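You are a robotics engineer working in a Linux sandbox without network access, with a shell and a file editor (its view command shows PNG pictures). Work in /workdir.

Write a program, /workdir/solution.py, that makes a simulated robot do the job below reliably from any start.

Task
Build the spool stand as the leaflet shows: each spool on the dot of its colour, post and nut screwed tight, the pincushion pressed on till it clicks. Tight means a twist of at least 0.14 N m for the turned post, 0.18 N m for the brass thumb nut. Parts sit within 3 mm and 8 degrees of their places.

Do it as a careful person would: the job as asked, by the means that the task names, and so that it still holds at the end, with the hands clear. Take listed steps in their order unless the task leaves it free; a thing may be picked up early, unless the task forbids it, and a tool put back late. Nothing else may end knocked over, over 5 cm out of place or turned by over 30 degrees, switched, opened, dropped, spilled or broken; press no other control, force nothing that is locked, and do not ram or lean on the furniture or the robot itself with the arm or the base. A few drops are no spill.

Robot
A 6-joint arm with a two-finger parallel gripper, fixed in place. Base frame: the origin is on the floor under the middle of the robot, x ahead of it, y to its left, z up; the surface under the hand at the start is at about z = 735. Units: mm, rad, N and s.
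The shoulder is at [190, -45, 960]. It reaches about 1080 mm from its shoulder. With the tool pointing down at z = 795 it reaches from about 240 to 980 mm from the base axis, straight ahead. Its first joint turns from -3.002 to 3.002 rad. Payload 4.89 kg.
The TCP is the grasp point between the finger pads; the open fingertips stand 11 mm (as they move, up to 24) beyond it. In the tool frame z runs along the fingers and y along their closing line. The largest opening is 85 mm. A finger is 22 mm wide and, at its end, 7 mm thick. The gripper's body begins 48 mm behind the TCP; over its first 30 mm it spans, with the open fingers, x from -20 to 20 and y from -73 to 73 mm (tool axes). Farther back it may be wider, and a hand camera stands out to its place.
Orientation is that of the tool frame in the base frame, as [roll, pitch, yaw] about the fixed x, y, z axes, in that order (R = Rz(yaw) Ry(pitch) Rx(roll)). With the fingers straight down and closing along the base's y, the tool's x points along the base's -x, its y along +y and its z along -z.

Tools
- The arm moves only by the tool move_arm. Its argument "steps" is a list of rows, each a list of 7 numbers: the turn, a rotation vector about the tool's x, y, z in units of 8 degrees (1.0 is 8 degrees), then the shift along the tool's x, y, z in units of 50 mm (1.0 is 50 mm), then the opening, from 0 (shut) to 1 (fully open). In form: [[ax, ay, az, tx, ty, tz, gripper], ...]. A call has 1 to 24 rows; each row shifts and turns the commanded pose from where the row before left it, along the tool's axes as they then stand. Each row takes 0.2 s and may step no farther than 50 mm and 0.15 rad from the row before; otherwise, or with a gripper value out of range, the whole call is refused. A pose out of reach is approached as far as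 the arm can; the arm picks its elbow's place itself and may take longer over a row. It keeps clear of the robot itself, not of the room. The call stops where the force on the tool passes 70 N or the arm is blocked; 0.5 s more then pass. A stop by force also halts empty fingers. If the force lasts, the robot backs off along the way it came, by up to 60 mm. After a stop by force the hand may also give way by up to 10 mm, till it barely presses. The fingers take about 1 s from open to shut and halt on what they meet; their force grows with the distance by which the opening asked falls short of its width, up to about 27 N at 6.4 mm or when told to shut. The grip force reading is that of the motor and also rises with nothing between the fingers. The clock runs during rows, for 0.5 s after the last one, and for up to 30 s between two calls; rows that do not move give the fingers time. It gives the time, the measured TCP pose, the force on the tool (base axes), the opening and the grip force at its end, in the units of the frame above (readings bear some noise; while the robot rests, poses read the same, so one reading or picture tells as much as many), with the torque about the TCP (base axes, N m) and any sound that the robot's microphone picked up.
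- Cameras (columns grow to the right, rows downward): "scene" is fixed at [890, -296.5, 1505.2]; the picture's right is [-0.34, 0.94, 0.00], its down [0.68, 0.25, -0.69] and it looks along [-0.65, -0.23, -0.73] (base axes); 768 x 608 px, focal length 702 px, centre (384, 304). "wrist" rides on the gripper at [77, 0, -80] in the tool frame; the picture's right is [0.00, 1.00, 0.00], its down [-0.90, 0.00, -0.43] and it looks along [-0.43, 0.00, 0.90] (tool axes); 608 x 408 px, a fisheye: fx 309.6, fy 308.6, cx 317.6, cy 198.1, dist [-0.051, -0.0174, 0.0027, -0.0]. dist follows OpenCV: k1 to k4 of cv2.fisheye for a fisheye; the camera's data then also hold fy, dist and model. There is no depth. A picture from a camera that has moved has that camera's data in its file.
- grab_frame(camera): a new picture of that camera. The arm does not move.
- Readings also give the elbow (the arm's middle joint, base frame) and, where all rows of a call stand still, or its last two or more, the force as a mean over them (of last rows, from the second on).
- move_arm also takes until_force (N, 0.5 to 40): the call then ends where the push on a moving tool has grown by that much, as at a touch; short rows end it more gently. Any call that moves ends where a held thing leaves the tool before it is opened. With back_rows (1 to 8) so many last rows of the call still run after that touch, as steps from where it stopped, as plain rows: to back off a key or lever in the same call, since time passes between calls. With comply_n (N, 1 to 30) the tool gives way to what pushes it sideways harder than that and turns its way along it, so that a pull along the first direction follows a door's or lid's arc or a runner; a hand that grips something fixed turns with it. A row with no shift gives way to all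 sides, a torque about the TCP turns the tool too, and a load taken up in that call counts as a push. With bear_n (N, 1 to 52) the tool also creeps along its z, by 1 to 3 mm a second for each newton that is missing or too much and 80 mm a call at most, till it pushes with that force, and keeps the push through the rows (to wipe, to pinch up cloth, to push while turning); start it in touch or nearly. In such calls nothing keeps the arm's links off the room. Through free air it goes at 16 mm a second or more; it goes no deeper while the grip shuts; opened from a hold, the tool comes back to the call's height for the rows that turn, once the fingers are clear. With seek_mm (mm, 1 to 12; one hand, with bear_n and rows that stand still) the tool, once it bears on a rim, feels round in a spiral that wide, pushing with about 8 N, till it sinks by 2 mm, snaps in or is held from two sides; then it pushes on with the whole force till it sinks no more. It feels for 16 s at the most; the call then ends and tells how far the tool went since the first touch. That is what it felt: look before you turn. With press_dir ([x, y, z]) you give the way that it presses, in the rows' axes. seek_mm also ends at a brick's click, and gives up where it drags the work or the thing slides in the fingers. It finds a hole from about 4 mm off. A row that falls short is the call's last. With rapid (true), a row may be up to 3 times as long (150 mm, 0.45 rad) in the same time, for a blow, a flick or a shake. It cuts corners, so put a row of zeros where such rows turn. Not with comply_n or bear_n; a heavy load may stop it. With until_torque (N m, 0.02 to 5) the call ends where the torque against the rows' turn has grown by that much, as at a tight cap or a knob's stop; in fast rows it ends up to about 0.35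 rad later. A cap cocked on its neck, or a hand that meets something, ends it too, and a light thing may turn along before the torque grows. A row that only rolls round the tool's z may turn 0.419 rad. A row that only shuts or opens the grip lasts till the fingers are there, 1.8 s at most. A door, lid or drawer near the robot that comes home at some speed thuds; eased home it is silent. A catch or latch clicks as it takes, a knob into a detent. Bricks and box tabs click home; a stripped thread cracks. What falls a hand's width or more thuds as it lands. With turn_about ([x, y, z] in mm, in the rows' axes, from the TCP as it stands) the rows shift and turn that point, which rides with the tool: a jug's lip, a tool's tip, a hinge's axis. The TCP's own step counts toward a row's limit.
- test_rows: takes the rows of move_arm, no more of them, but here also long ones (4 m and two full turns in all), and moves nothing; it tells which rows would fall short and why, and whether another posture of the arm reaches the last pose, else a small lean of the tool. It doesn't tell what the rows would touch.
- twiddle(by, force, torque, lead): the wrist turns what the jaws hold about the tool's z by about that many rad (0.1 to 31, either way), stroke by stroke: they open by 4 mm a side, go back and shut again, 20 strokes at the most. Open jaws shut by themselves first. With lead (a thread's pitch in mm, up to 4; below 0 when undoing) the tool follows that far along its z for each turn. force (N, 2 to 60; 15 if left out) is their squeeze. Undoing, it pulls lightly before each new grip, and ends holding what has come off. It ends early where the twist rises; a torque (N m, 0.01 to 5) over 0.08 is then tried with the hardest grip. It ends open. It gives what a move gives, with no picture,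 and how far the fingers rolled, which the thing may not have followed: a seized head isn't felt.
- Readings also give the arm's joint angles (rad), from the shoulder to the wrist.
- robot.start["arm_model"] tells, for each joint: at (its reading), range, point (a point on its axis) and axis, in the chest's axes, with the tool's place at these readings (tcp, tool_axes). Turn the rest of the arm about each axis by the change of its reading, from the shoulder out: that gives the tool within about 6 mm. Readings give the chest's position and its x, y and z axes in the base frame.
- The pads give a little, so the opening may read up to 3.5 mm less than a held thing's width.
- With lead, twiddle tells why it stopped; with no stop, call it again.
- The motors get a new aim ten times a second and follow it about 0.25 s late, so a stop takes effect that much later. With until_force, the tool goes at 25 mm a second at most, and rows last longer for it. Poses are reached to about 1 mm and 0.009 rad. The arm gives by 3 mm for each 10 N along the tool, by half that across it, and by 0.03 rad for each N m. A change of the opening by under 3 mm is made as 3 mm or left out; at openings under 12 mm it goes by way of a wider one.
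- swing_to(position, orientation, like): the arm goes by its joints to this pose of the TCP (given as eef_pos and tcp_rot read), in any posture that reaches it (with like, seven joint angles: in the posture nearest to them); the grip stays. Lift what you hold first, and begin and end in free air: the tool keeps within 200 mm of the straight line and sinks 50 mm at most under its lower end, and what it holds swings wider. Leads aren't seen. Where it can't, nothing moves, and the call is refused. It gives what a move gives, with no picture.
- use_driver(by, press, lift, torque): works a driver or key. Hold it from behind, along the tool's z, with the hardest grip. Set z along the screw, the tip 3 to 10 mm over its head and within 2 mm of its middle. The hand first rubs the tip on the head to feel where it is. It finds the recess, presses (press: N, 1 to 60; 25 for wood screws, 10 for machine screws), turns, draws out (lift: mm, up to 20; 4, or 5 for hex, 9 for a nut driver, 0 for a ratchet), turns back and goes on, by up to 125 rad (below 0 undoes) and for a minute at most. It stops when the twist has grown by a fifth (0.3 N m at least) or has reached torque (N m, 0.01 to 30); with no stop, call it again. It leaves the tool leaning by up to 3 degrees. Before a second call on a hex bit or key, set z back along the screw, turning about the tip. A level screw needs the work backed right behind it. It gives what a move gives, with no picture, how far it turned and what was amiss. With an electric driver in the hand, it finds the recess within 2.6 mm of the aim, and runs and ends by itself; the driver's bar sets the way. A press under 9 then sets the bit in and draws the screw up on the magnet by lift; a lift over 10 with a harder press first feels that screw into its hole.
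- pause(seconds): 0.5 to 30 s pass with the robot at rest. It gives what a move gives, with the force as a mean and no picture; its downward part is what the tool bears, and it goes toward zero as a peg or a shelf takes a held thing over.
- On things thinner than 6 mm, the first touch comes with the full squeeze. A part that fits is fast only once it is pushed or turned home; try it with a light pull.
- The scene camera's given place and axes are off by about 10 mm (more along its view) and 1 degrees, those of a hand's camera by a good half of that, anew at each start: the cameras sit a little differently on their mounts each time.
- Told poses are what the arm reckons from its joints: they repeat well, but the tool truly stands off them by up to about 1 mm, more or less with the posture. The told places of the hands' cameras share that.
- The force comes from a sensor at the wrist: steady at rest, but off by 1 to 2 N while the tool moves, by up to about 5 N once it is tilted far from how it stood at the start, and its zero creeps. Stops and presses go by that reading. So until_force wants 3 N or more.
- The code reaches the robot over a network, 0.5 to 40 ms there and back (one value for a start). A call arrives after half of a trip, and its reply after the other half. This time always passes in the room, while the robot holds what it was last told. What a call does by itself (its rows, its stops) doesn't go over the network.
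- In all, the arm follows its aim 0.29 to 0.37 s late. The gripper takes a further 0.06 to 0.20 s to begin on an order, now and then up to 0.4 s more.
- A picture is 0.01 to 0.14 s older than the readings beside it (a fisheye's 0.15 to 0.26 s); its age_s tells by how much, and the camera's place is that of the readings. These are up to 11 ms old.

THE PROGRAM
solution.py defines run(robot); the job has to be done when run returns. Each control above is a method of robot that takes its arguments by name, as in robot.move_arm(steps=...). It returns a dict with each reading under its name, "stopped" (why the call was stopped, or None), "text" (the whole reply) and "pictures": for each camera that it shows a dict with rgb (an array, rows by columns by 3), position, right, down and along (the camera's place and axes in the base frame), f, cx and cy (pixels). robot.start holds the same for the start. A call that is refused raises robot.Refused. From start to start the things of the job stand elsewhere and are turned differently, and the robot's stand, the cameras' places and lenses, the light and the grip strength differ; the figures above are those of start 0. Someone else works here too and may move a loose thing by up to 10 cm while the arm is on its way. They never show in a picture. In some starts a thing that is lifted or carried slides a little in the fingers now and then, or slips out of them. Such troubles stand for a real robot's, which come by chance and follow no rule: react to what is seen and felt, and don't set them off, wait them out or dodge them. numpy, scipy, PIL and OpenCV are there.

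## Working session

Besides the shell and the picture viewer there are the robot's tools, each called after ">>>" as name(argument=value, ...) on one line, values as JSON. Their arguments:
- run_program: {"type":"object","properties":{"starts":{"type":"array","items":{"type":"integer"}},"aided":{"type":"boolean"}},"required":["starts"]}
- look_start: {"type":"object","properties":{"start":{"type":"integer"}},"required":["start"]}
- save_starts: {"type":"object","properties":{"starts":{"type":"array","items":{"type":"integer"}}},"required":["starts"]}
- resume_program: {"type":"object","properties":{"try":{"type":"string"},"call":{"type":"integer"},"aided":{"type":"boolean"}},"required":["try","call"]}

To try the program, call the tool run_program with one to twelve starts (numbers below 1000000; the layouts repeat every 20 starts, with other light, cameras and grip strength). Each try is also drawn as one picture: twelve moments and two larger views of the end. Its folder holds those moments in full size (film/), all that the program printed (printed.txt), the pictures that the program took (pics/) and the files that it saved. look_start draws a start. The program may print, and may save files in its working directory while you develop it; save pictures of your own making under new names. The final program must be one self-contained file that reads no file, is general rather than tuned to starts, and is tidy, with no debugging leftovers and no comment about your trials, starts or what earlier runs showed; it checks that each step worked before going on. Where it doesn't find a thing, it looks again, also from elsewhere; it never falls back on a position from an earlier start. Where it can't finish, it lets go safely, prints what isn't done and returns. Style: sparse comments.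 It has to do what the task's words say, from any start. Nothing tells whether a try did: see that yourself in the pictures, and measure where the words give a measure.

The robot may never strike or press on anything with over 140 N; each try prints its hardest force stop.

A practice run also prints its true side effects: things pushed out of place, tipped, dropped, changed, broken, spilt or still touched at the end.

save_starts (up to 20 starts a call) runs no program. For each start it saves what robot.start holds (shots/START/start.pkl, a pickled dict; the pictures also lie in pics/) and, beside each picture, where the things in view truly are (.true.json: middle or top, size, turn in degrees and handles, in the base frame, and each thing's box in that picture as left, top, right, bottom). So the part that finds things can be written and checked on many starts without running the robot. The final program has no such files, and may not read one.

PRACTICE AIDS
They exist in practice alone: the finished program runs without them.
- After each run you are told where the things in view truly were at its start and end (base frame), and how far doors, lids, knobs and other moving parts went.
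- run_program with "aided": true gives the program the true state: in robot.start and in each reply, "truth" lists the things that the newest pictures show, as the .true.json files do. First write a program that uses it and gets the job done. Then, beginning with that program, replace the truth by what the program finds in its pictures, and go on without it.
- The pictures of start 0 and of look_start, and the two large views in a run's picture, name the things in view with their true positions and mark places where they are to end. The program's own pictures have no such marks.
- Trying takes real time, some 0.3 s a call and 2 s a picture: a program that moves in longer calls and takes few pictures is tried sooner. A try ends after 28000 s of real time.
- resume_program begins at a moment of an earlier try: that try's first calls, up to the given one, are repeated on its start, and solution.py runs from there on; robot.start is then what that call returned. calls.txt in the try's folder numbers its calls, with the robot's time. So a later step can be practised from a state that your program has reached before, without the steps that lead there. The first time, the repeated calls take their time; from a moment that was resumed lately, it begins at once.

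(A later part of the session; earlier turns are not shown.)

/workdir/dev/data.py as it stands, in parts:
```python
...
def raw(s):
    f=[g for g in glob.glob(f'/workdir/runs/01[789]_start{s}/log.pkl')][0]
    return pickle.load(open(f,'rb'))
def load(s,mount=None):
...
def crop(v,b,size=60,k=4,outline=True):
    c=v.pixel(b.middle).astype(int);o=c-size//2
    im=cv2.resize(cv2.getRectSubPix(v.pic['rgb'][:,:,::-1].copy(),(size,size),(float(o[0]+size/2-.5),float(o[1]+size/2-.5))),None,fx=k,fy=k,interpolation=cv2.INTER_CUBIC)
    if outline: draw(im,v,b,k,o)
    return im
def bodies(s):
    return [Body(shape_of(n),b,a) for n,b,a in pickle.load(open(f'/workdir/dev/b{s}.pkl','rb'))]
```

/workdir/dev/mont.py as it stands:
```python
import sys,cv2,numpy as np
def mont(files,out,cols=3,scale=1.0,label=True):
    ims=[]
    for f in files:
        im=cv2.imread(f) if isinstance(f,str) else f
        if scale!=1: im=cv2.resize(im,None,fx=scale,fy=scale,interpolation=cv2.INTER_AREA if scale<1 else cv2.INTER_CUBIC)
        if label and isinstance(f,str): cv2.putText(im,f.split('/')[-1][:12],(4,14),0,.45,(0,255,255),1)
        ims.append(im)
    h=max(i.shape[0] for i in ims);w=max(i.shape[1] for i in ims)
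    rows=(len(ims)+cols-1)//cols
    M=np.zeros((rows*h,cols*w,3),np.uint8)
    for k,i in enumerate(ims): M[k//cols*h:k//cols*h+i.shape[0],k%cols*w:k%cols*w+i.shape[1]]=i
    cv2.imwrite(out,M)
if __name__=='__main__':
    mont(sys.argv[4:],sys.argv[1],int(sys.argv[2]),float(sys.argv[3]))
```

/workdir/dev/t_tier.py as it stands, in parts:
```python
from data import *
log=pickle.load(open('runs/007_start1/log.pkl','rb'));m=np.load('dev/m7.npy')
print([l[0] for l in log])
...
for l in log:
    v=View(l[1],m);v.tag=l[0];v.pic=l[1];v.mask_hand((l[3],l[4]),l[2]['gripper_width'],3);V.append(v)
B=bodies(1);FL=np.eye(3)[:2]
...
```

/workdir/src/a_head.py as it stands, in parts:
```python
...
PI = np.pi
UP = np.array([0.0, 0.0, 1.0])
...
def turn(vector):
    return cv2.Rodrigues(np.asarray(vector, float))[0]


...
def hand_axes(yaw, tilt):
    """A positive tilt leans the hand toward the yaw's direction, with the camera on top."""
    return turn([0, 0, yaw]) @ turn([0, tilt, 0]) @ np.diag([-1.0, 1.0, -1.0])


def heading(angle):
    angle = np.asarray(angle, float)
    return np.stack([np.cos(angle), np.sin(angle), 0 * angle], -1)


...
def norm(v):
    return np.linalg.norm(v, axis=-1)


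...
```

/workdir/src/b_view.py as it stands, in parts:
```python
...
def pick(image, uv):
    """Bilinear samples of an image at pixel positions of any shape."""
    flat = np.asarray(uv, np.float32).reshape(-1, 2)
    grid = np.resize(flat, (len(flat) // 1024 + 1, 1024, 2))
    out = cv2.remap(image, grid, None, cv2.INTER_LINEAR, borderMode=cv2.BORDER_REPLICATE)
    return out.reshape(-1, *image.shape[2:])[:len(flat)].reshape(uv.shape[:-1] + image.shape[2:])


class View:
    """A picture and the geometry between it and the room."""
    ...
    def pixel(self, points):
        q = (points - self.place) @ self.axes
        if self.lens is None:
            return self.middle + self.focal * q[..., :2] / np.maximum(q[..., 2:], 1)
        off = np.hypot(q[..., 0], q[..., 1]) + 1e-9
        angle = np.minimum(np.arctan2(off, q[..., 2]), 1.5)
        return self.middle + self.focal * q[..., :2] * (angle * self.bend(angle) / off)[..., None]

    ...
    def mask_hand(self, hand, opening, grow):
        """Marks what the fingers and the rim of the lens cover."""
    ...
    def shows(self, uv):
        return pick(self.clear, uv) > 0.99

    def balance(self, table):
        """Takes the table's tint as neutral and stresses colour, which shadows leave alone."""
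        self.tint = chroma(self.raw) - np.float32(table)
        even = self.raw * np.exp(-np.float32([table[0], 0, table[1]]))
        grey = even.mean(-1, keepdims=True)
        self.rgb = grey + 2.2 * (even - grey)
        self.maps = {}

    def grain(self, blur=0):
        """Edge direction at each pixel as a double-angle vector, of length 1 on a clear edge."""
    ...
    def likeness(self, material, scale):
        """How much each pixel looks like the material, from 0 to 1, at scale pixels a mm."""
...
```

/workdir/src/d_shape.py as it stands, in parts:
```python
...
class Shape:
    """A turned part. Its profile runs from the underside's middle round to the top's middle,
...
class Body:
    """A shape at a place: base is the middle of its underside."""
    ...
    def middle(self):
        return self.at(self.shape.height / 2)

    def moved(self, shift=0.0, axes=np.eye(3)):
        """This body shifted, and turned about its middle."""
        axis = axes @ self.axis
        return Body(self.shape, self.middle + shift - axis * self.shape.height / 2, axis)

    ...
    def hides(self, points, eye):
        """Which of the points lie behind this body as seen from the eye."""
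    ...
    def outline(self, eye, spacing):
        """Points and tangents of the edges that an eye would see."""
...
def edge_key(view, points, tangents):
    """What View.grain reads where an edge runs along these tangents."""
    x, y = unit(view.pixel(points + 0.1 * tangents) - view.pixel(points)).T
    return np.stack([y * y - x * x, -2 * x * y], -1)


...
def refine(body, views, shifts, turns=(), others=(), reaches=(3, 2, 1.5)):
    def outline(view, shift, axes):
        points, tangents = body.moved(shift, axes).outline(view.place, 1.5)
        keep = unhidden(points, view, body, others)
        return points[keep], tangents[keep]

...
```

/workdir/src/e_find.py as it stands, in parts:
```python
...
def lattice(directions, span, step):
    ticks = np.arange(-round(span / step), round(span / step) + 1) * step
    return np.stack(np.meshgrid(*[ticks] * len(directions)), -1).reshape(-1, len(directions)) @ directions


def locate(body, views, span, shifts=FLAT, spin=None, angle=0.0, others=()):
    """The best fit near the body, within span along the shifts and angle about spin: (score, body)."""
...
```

```bash
cd /workdir; cat > dev/t_close.py <<'E'
from data import *
R={};ims=[];rng=np.random.default_rng(1)
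for s in range(20):
    V,T=load(s);B=bodies(s);foot=np.load(f'dev/cal{s}.npy')[:4];z=foot[2]-23.7;F=Body(FOOT,[*foot[:2],z])
    for v in V[11:]:
        t=min(B,key=lambda b:norm(b.middle[:2]-v.pose[:2]));ly=t.axis[2]<.5
        O=[b for b in B if b is not t]+[F]
        sc,b=locate(t.moved(np.r_[rng.uniform(-4,4,2),0]),[v],8,FLAT,UP,.3*ly,O)
        fl=locate(t.moved(axes=turn(UP*PI)),[v],14,FLAT,UP,.3,O)[0] if ly else 0
        e=locate(t.moved([0,0,0]),[v],8,FLAT,UP,.3*ly,O)[1]
        d=(b.middle-t.middle)@hand_axes(*v.pose[3:])
        R.setdefault(t.shape.name.split()[-1],[]).append([sc,fl,d[0],d[1],norm(e.middle-b.middle)])
        if sc<.33 or fl>sc-.15 or (s==3 and t.shape is NUT):
            print(s,t.shape.name,round(sc,2),round(fl,2),d);ims.append(cv2.resize(crop(v,b,int(t.shape.size*2.4*310/norm(v.place-b.middle)),4),(240,240),interpolation=cv2.INTER_AREA))
for k,r in R.items(): r=np.array(r);print(k,np.percentile(r[:,0],[0,10,50]),r[:,1].max().round(2),r[:,2:4].mean(0),r[:,2:4].std(0),r[:,4].max().round(2))
mont(ims[:16],'dev/a.png',8)
E
python dev/t_close.py
```

```text
tier [0.52 0.62 0.69] 0.0 [ 0.14 -0.09] [0.47 0.32] 0.08
post [0.45 0.46 0.5 ] 0.17 [ 0.03 -0.15] [0.49 0.35] 0.34
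thimble [0.58 0.6  0.65] 0.0 [0.85 0.08] [0.46 0.49] 0.4
spool [0.39 0.52 0.6 ] 0.0 [-0.14 -0.14] [0.39 0.43] 0.82
bobbin [0.37 0.54 0.64] 0.0 [ 0.22 -0.07] [0.43 0.42] 0.56
nut [0.43 0.45 0.48] 0.22 [ 0.26 -0.08] [0.41 0.45] 0.65
pincushion [0.58 0.59 0.61] 0.0 [-0.36 -0.03] [0.27 0.41] 0.19Traceback (most recent call last):
  File "/workdir/dev/t_close.py", line 16, in <module>
    mont(ims[:16],'dev/a.png',8)
    ~~~~^^^^^^^^^^^^^^^^^^^^^^^^
  File "/workdir/dev/mont.py", line 9, in mont
    h=max(i.shape[0] for i in ims);w=max(i.shape[1] for i in ims)
ValueError: max() iterable argument is empty
```

```bash
cd /workdir; cat > src/g_room.py <<'E'

# ---------------------------------------------------------------- the room

class Ground:
    """The table from above: where it is bare, and how high other things may stand on it."""
    CELL, SPAN = 5.0, 560.0

    def __init__(self, views, centre, level, bodies):
        self.level, side = level, 2 * round(self.SPAN / self.CELL) + 1
        self.places = (np.array([*centre[:2], level])
                       + lattice(FLAT, self.SPAN, self.CELL)).reshape(side, side, 3)
        bare = paper = weight = 1e-3
        for view in views:
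            uv = view.pixel(self.places)
            share = view.shows(uv) * ((view.place[2] - level) / norm(self.places - view.place)) ** 3
            for body in bodies:
                near = norm(self.places - body.middle) < body.shape.size + 3 * body.shape.height
                share[near] *= ~body.hides(self.places[near], view.place)
            glare = view.raw.max(-1) > 245
            table = (norm(view.tint) < 0.11) | glare & (view.likeness("steel", 1) + view.likeness("pale", 1) > 0.4)
            bare = bare + share * pick(table.astype(np.float32), uv)
            paper = paper + share * pick(view.likeness("steel", 1) * ~table, uv)
            weight = weight + share
        self.bare, self.paper, self.weight = bare / weight, paper / weight, weight

E
cat > dev/t_ground.py <<'E'
from data import *
ims=[]
for s in (0,7,9,11,15,16,17,18,19,2,5,13):
    V,T=load(s);B=bodies(s);foot=np.load(f'dev/cal{s}.npy')[:4];z=foot[2]-23.7;F=Body(FOOT,[*foot[:2],z])
    g=Ground(V[:11],foot,z,B+[F])
    im=(np.stack([g.paper,g.bare,g.weight<.03],-1)*255).astype(np.uint8)[::-1]
    im=cv2.resize(im,None,fx=2,fy=2,interpolation=cv2.INTER_NEAREST)[60:-20];cv2.putText(im,str(s),(4,16),0,.6,(255,255,255),2);ims.append(im)
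mont(ims,'dev/a.png',4)
E
python dev/t_ground.py
```

```text
(no output)
```

View /workdir/dev/a.png

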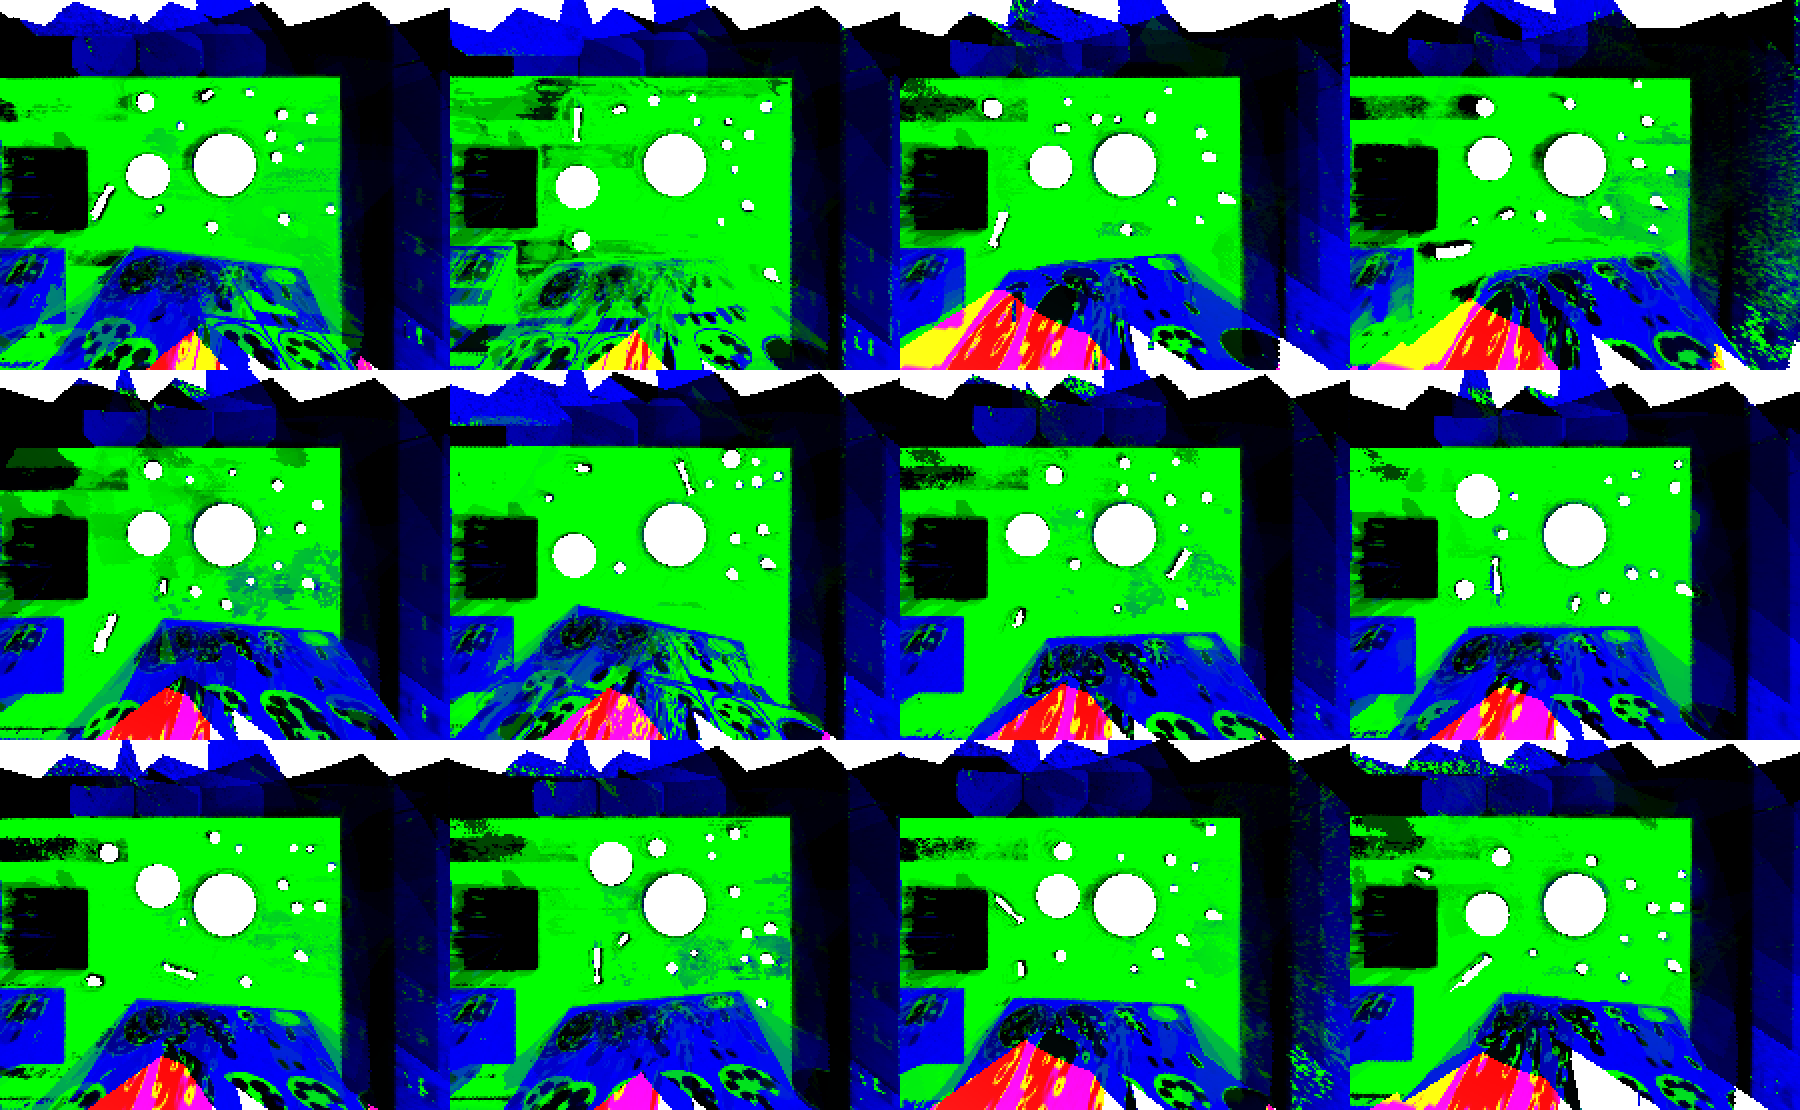

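```bash
cd /workdir; cat > src/g_room.py <<'E'

# ---------------------------------------------------------------- the room

def signed_distance(mask):
    return ndimage.distance_transform_edt(~mask) - ndimage.distance_transform_edt(mask)


class Ground:
    """The table from above: where it is bare and where other things stand on it.

    Those count as RIM high at their edge, and as rising from there by SLOPE up to PEAK.
    """
    CELL, SPAN = 5.0, 600.0
    RIM, SLOPE, PEAK = 140.0, 1.8, 275.0

    def __init__(self, views, centre, level, bodies):
        self.level, side = level, 2 * round(self.SPAN / self.CELL) + 1
        places = np.array([*centre[:2], level]) + lattice(FLAT, self.SPAN, self.CELL)
        self.places = places = places.reshape(side, side, 3)
        votes, weight = 0, 0.01
        for view in views:
            uv = view.pixel(places)
            share = view.shows(uv) * ((view.place[2] - level) / norm(places - view.place)) ** 3
            white = view.likeness("steel", 1) + view.likeness("pale", 1) > 0.4
            plain = (norm(view.tint - [0.02, -0.04]) < 0.15) | white & (view.raw.max(-1) > 245)
            plain &= cv2.GaussianBlur(norm(view.grain()), (0, 0), 2.5) < 0.3
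            for body in bodies:
                near = norm(places - body.middle) < body.shape.size + 3 * body.shape.height
                share[near] *= ~body.hides(places[near], view.place)
            votes, weight = votes + share * pick(plain.astype(np.float32), uv), weight + share
        bare = votes / weight > 0.45
        for body in bodies:
            bare |= body.distance(places + body.shape.radius * UP * (body.axis[2] < 0.5)) < 14
        labels, _ = ndimage.label(signed_distance(bare) < -3)
        bare = signed_distance(labels == labels[side // 2, side // 2]) <= 3
        labels, count = ndimage.label(~bare)
        bare |= (np.bincount(labels.ravel()) * self.CELL ** 2 < 4000)[labels]
        top = cv2.fillConvexPoly(np.zeros(bare.shape, np.uint8),
                                 cv2.convexHull(np.argwhere(bare.T).astype(np.int32)), 1) > 0
        # Past the table's edge there is air, except behind something that stands at that edge.
        inward = ndimage.distance_transform_edt(signed_distance(top) > -6, return_indices=True)[1]
        taken = ~bare[inward[0], inward[1]] & ~bare
        self.to_things = (signed_distance(taken) * self.CELL).astype(np.float32)
        self.to_rim = (-signed_distance(bare) * self.CELL).astype(np.float32)

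    def cells(self, points):
        return (points[..., :2] - self.places[0, 0, :2]) / self.CELL

    def room(self, points):
        """How far the points are from the nearest place that is not bare table."""
        return pick(self.to_rim, self.cells(points))

    def distance(self, points):
        side, up = pick(self.to_things, self.cells(points)), points[..., 2] - self.level
        slant = (up - self.RIM + self.SLOPE * side) / np.hypot(1, self.SLOPE)
        return np.maximum(np.maximum(side, slant), up - self.PEAK)

E
cat > dev/t_ground.py <<'E'
from data import *
ims=[]
for s in range(20):
    V,T=load(s);B=bodies(s);foot=np.load(f'dev/cal{s}.npy')[:4];z=foot[2]-23.7;F=Body(FOOT,[*foot[:2],z])
    g=Ground(V[:11],foot,z,B+[F])
    P=g.places;v=V[0]
    M=np.zeros(P.shape);w=0
    for v in V[:6]:
        uv=v.pixel(P);sh=(v.shows(uv)*(380/norm(P-v.place))**12)[...,None];M+=sh*pick(v.raw,uv);w=w+sh
    im=cv2.resize((M/(w+1e-9))[...,::-1].astype(np.uint8),None,fx=2,fy=2)
    for m,c in ((g.to_things<0,(0,0,255)),(g.to_rim>0,(0,160,0))):
        cs,_=cv2.findContours(cv2.resize(m.astype(np.uint8),None,fx=2,fy=2,interpolation=cv2.INTER_NEAREST),cv2.RETR_LIST,cv2.CHAIN_APPROX_NONE);cv2.drawContours(im,cs,-1,c,2 if c[2] else 1)
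    im=im[::-1][130:-70,20:-90].copy();cv2.putText(im,str(s),(4,16),0,.6,(255,255,255),2);ims.append(im)
mont(ims,'dev/a.png',5)
# tier pins
def pins(t,a,R,r,h,z0=7.5): 
    sh=Shape('pin','brass',[(r,0,'brass'),(r,h-3,'brass'),(r*.4,h,'brass'),(0,h)])
    return [Body(sh,t.at(z0)+R*heading(a+k*2*PI/5)) for k in range(5)]
def sc(t,W,*p):
    tot=0
    for v in W:
        for b in pins(t,*p):
            P,Tg=b.outline(v.place,1.5);k=~t.hides(P,v.place);P,Tg=P[k],Tg[k];uv=v.pixel(P);tot+=(((pick(v.grain(),uv)*edge_key(v,P,Tg)).sum(-1)-.2)*v.shows(uv)).sum()
    return tot
log=pickle.load(open('runs/007_start1/log.pkl','rb'));m=np.load('dev/m7.npy');W=[]
for l in log:
    if l[0]=='tier': v=View(l[1],m);v.mask_hand((l[3],l[4]),l[2]['gripper_width'],3);v.balance([.14,-.31]);W.append(v)
t=refine([b for b in bodies(1) if b.shape is TIER][0],W,np.eye(3),reaches=(6,4,3,2,1.5));print(t.base)
a=max(np.arange(0,1.26,.01),key=lambda a:sc(t,W,a,45,2,17));p=[a,45,2,17]
for it in range(3):
    for i,g in enumerate((np.arange(-.03,.03,.003),np.arange(-2,2,.15),np.arange(-.6,.6,.1),np.arange(-3,3,.4))):
        p[i]+=max(g,key=lambda d:sc(t,W,*[x+d*(j==i) for j,x in enumerate(p)]))
    print(np.array(p),sc(t,W,*p))
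E
python dev/t_ground.py
```

```text
[ 193.7  -615.22  733.37]
[ 0.37 43.6   1.4  16.  ] -116.81748600636216
[ 0.38 44.    1.1  16.2 ] -100.85896056454357
[ 0.39 43.95  0.5  16.  ] -58.71991016038873
```

```bash
cd /workdir && wc -l src/*.py && cat src/a_head.py src/b_view.py src/c_foot.py
```

```text
   50 src/a_head.py
  159 src/b_view.py
   75 src/c_foot.py
  213 src/d_shape.py
  105 src/e_find.py
  101 src/f_arm.py
   57 src/g_room.py
  760 total
"""Builds the spool stand: post, spools, upper tier, nut, bobbins, thimble, pincushion.

Lengths are in mm and angles in rad. A hand pose is (x, y, z, yaw, tilt).
"""
import copy

import cv2
import numpy as np
from scipy import ndimage
from scipy.optimize import least_squares

PI = np.pi
UP = np.array([0.0, 0.0, 1.0])
NOMINAL_TABLE = 735.0


class Trouble(Exception):
    """A step went wrong in a way that calls for another attempt."""


def turn(vector):
    return cv2.Rodrigues(np.asarray(vector, float))[0]


def turn_between(a, b):
    """Rotation vector, in the axes of a, that takes a to b."""
    return cv2.Rodrigues(a.T @ b)[0].ravel()


def hand_axes(yaw, tilt):
    """A positive tilt leans the hand toward the yaw's direction, with the camera on top."""
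    return turn([0, 0, yaw]) @ turn([0, tilt, 0]) @ np.diag([-1.0, 1.0, -1.0])


def heading(angle):
    angle = np.asarray(angle, float)
    return np.stack([np.cos(angle), np.sin(angle), 0 * angle], -1)


def wrap(angle, period=2 * PI):
    return (angle + period / 2) % period - period / 2


def norm(v):
    return np.linalg.norm(v, axis=-1)


def unit(v):
    return v / (norm(v)[..., None] + 1e-9)


# ---------------------------------------------------------------- the hand's shape

def fingertip(opening):
    """How far the fingertips stand beyond the TCP."""
    return float(np.interp(opening, [0, 35, 48, 65, 85], [24, 23.5, 21.5, 18, 11]))


def finger_links(opening):
    """Each link of one finger: half its width and its corners in the tool's y and z."""
    y, z = opening / 2, fingertip(opening)
    return [(11, [(y, z), (y + 7, z), (y + 14, z - 8), (y + 14, z - 38), (y, z - 38)]),
            (14, [(y, z - 37), (y + 12, z - 34), (y + 31, z - 46), (y + 24, z - 57), (y, z - 50)]),
            (14, [(y + 31, z - 46), (66, -70), (54, -78), (y + 21, z - 55)]),
            (20, [(y + 14, z - 42), (22, -80), (6, -80), (y, z - 42)])]


def finger_points(opening, spacing):
    """Points on the surface of each link of both fingers, in tool axes."""
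    clouds = []
    for half, corners in finger_links(opening):
        rim = np.concatenate([np.linspace(a, b, int(norm(np.subtract(a, b)) / spacing) + 1, False)
                              for a, b in zip(corners, corners[1:] + corners[:1])])
        cloud = np.concatenate([np.c_[np.full(len(rim), x), rim] for x in (-half, 0, half)])
        clouds += [cloud, cloud * [1, -1, 1]]
    return clouds


# ---------------------------------------------------------------- pictures

# Each material's tint lies near a line, given relative to the table's tint: ends and spread.
MATERIALS = {
    "red": ((0.65, -0.08), (1.0, 0.05), 0.16), "orange": ((0.5, -0.42), (0.66, -0.72), 0.11),
    "yellow": ((0.15, -0.65), (0.22, -1.25), 0.14), "green": ((-0.2, -0.5), (-0.45, -0.65), 0.18),
    "blue": ((-0.12, 0.36), (-0.45, 0.68), 0.13), "purple": ((0.33, 0.27), (0.36, 0.72), 0.14),
    "wood": ((0.2, -0.04), (0.36, -0.28), 0.08), "brass": ((0.14, -0.45), (0.3, -1.4), 0.15),
    "china": ((-0.38, 0.12), (-0.75, 0.22), 0.12), "cloth": ((0.5, -0.12), (1.05, 0.28), 0.17),
    "steel": ((-0.03, 0.14), (-0.2, 0.33), 0.09), "pale": ((0.03, -0.03), (-0.16, 0.16), 0.09)}


def chroma(rgb):
    """Log ratios red/green and blue/green; a colour cast only shifts them."""
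    log = np.log(np.asarray(rgb, np.float32) + 6)
    return np.stack([log[..., 0] - log[..., 1], log[..., 2] - log[..., 1]], -1)


def pick(image, uv):
    """Bilinear samples of an image at pixel positions of any shape."""
    flat = np.asarray(uv, np.float32).reshape(-1, 2)
    grid = np.resize(flat, (len(flat) // 1024 + 1, 1024, 2))
    out = cv2.remap(image, grid, None, cv2.INTER_LINEAR, borderMode=cv2.BORDER_REPLICATE)
    return out.reshape(-1, *image.shape[2:])[:len(flat)].reshape(uv.shape[:-1] + image.shape[2:])


class View:
    """A picture and the geometry between it and the room."""

    def __init__(self, picture, mount=np.zeros(6)):
        self.rgb = self.raw = cv2.GaussianBlur(picture["rgb"].astype(np.float32), (0, 0), 0.7)
        self.focal = np.array([picture["f"], picture.get("fy", picture["f"])])
        self.middle = np.array([picture["cx"], picture["cy"]])
        self.lens = picture["dist"] if picture.get("model") == "fisheye" else None
        u, _, v = np.linalg.svd(np.array([picture[k] for k in ("right", "down", "along")]).T)
        self.told = np.array(picture["position"], float), u @ v
        self.clear = np.pad(np.ones(np.subtract(self.rgb.shape[:2], 4), np.float32), 2)
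        self.remount(mount)

    def remount(self, mount):
        place, axes = self.told
        self.place, self.axes = place + axes @ mount[:3], axes @ turn(mount[3:])

    def bend(self, angle):
        k, a2 = self.lens, angle * angle
        return 1 + a2 * (k[0] + a2 * (k[1] + a2 * k[2]))

    def pixel(self, points):
        q = (points - self.place) @ self.axes
        if self.lens is None:
            return self.middle + self.focal * q[..., :2] / np.maximum(q[..., 2:], 1)
        off = np.hypot(q[..., 0], q[..., 1]) + 1e-9
        angle = np.minimum(np.arctan2(off, q[..., 2]), 1.5)
        return self.middle + self.focal * q[..., :2] * (angle * self.bend(angle) / off)[..., None]

    def ray(self, uv):
        xy = (np.asarray(uv, float) - self.middle) / self.focal
        angle = radius = norm(xy) + 1e-9
        for _ in range(10):
            angle = radius / self.bend(angle)
        side = xy * (np.sin(angle) / radius)[..., None]
        return np.concatenate([side, np.cos(angle)[..., None]], -1) @ self.axes.T

    def at_height(self, uv, z):
        ray = self.ray(uv)
        return self.place + ray * ((z - self.place[2]) / np.minimum(ray[..., 2], -0.05))[..., None]

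    def mask_hand(self, hand, opening, grow):
        """Marks what the fingers and the rim of the lens cover."""
        self.hand = hand
        covered = np.zeros(self.clear.shape, np.uint8)
        for cloud in finger_points(opening, 10):
            outline = cv2.convexHull(self.pixel(hand[0] + cloud @ hand[1].T).astype(np.int32))
            cv2.fillConvexPoly(covered, outline, 1)
        covered = cv2.dilate(covered, np.ones((2 * grow + 1,) * 2, np.uint8))
        rows, columns = np.indices(covered.shape)
        covered[np.hypot(columns - self.middle[0], rows - self.middle[1]) > 0.93 * self.focal[0]] = 1
        self.clear = np.pad(1 - covered[2:-2, 2:-2], 2).astype(np.float32)

    def shows(self, uv):
        return pick(self.clear, uv) > 0.99

    def balance(self, table):
        """Takes the table's tint as neutral and stresses colour, which shadows leave alone."""
        self.tint = chroma(self.raw) - np.float32(table)
        even = self.raw * np.exp(-np.float32([table[0], 0, table[1]]))
        grey = even.mean(-1, keepdims=True)
        self.rgb = grey + 2.2 * (even - grey)
        self.maps = {}

    def grain(self, blur=0):
        """Edge direction at each pixel as a double-angle vector, of length 1 on a clear edge."""
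        if ("grain", blur) not in self.maps:
            light = norm(self.rgb)[..., None] + 40
            dx, dy = (cv2.Sobel(self.rgb, -1, *d) / (8 * light) for d in ((1, 0), (0, 1)))
            xx, yy, xy = (dx * dx).sum(-1), (dy * dy).sum(-1), (dx * dy).sum(-1)
            field = np.stack([xx - yy, 2 * xy], -1) / (xx + yy + 0.04 ** 2)[..., None]
            self.maps["grain", blur] = cv2.GaussianBlur(field, (0, 0), 0.6 + blur)
        return self.maps["grain", blur]

    def likeness(self, material, scale):
        """How much each pixel looks like the material, from 0 to 1, at scale pixels a mm."""
        key = 4 * int(3 * scale) + 5 if material == "hole" else material.split()[0]
        if key not in self.maps:
            if material == "hole":
                light = self.raw.max(-1) + 10
                disc = cv2.getStructuringElement(cv2.MORPH_ELLIPSE, (key, key))
                like = 2.6 - 2.8 * light / cv2.morphologyEx(light, cv2.MORPH_CLOSE, disc)
            else:
                first, last, spread = MATERIALS[key]
                line, offset = np.subtract(last, first), self.tint - first
                offset -= np.clip(offset @ line / (line @ line), 0, 1)[..., None] * line
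                like = np.exp(-0.5 * (offset * offset).sum(-1) / spread ** 2)
            self.maps[key] = np.clip(like, 0, 1).astype(np.float32)
        return self.maps[key]

    def edges(self, points, tangents, reach):
        """The strongest edge across each piece of outline: pixels, normals and contrasts."""
        uv = self.pixel(points)
        normal = unit(self.pixel(points + 0.1 * tangents) - uv)[:, ::-1] * [1, -1]
        steps = np.arange(-reach - 1, reach + 1.1, 0.5)
        strip = pick(self.rgb, uv[:, None] + steps[:, None] * normal[:, None])
        slope = norm(strip[:, 2:] - strip[:, :-2])
        bias = 1 - 0.4 * (steps[2:-2] / reach) ** 2
        peak, each = (slope[:, 1:-1] * bias).argmax(1) + 1, np.arange(len(uv))
        before, top, after = (slope[each, peak + i] for i in (-1, 0, 1))
        fine = np.clip(0.5 * (after - before) / np.maximum(2 * top - before - after, 1e-3), -1, 1)
        found = uv + (steps[peak + 1] + 0.5 * fine)[:, None] * normal
        crest = (top >= before) & (top >= after) & self.shows(found)
        return found, normal, crest * top / (norm(strip[each, peak + 1]) + 40)


# ---------------------------------------------------------------- the foot

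FOOT_TOP, FOOT_RADIUS, DOT_RING, DOT_RADIUS = 23.7, 78.0, 55.0, 20.0
DOTS = {"red": (0.60, 0.20), "orange": (0.25, -0.35), "yellow": (-0.12, -0.65),
        "green": (-0.60, -0.43), "blue": (-0.48, 0.56), "purple": (0.12, 0.60)}


def spot_foot(view, near, span):
    """Best match for the ring of coloured dots: (score, x, y, direction of the red dot)."""
    cell = 4.0
    xs = np.arange(-span, span + 1, cell)
    floor = np.stack(np.meshgrid(near[0] + xs, near[1] + xs, NOMINAL_TABLE + FOOT_TOP,
                                 indexing="ij"), -1)[:, :, 0]
    uv = view.pixel(floor)
    tint = chroma(pick(view.raw, uv)) * view.shows(uv)[..., None]
    reach = np.arange(-18, 19) * cell
    patch = np.stack(np.meshgrid(reach, reach, 0.0, indexing="ij"), -1)[:, :, 0]
    disc = (norm(patch) < 72).astype(np.float32)
    spread = (cv2.filter2D(tint * tint, -1, disc)
              - cv2.filter2D(tint, -1, disc) ** 2 / disc.sum()).sum(-1)
    best = (0.0, 0.0, 0.0, 0.0)
    for red in np.arange(24) * PI / 12:
        model = np.zeros(disc.shape + (2,), np.float32)
        for k, colour in enumerate(DOTS.values()):
            model[norm(patch - DOT_RING * heading(red + k * PI / 3)) < DOT_RADIUS] = colour
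        model = (model - model[disc > 0].mean(0)) * disc[..., None]
        match = sum(cv2.filter2D(tint[..., i], -1, model[..., i]) for i in range(2))
        match /= np.sqrt((spread + 0.02 * disc.sum()) * (model ** 2).sum())
        at = np.unravel_index(match.argmax(), match.shape)
        best = max(best, (float(match[at]), *floor[at][:2], red))
    return best


def dot_outlines(foot):
    around = np.arange(40) * PI / 20
    dots = foot[:3] + DOT_RING * heading(foot[3] + np.arange(6) * PI / 3)
    points = (dots[:, None] + DOT_RADIUS * heading(around)).reshape(-1, 3)
    return points, np.tile(heading(around + PI / 2), (6, 1))


def calibrate(views, foot):
    """Fits the camera's mount and the foot (x, y, z, direction of red) to the dots' outlines."""
    state = np.r_[foot, np.zeros(6)]
    for reach in (12, 10, 8, 5, 3, 2):
        seen = []
        for view in views:
            view.remount(state[4:])
            seen.append(view.edges(*dot_outlines(state), reach))

        def misfit(trial):
            points, errors = dot_outlines(trial)[0], []
            for view, (found, normal, contrast) in zip(views, seen):
                view.remount(trial[4:])
                errors.append(((view.pixel(points) - found) * normal).sum(1) * (contrast > 0.02))
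            prior = np.r_[trial[2] - foot[2], trial[4:7], 600 * trial[7:]] * 0.02
            return np.concatenate(errors + [prior])

        fit = least_squares(misfit, state, loss="cauchy", f_scale=reach / 6, x_scale="jac")
        state = fit.x
    errors = np.abs(fit.fun[:-7])
    return state[:4], state[4:], np.mean((errors > 0) & (errors < 0.6))


def table_tint(views, foot):
    rings = np.concatenate([r * heading(np.arange(60) * PI / 30) for r in (100, 120, 140, 160)])
    samples = []
    for view in views:
        uv = view.pixel(foot[:3] - FOOT_TOP * UP + rings)
        samples.append(pick(view.raw, uv[view.shows(uv)]))
    samples = np.concatenate(samples)
    light = samples.max(1)
    usable = (light > np.percentile(light, 5)) & (light <= max(245, np.percentile(light, 15)))
    return np.median(chroma(samples[usable]), 0)
```

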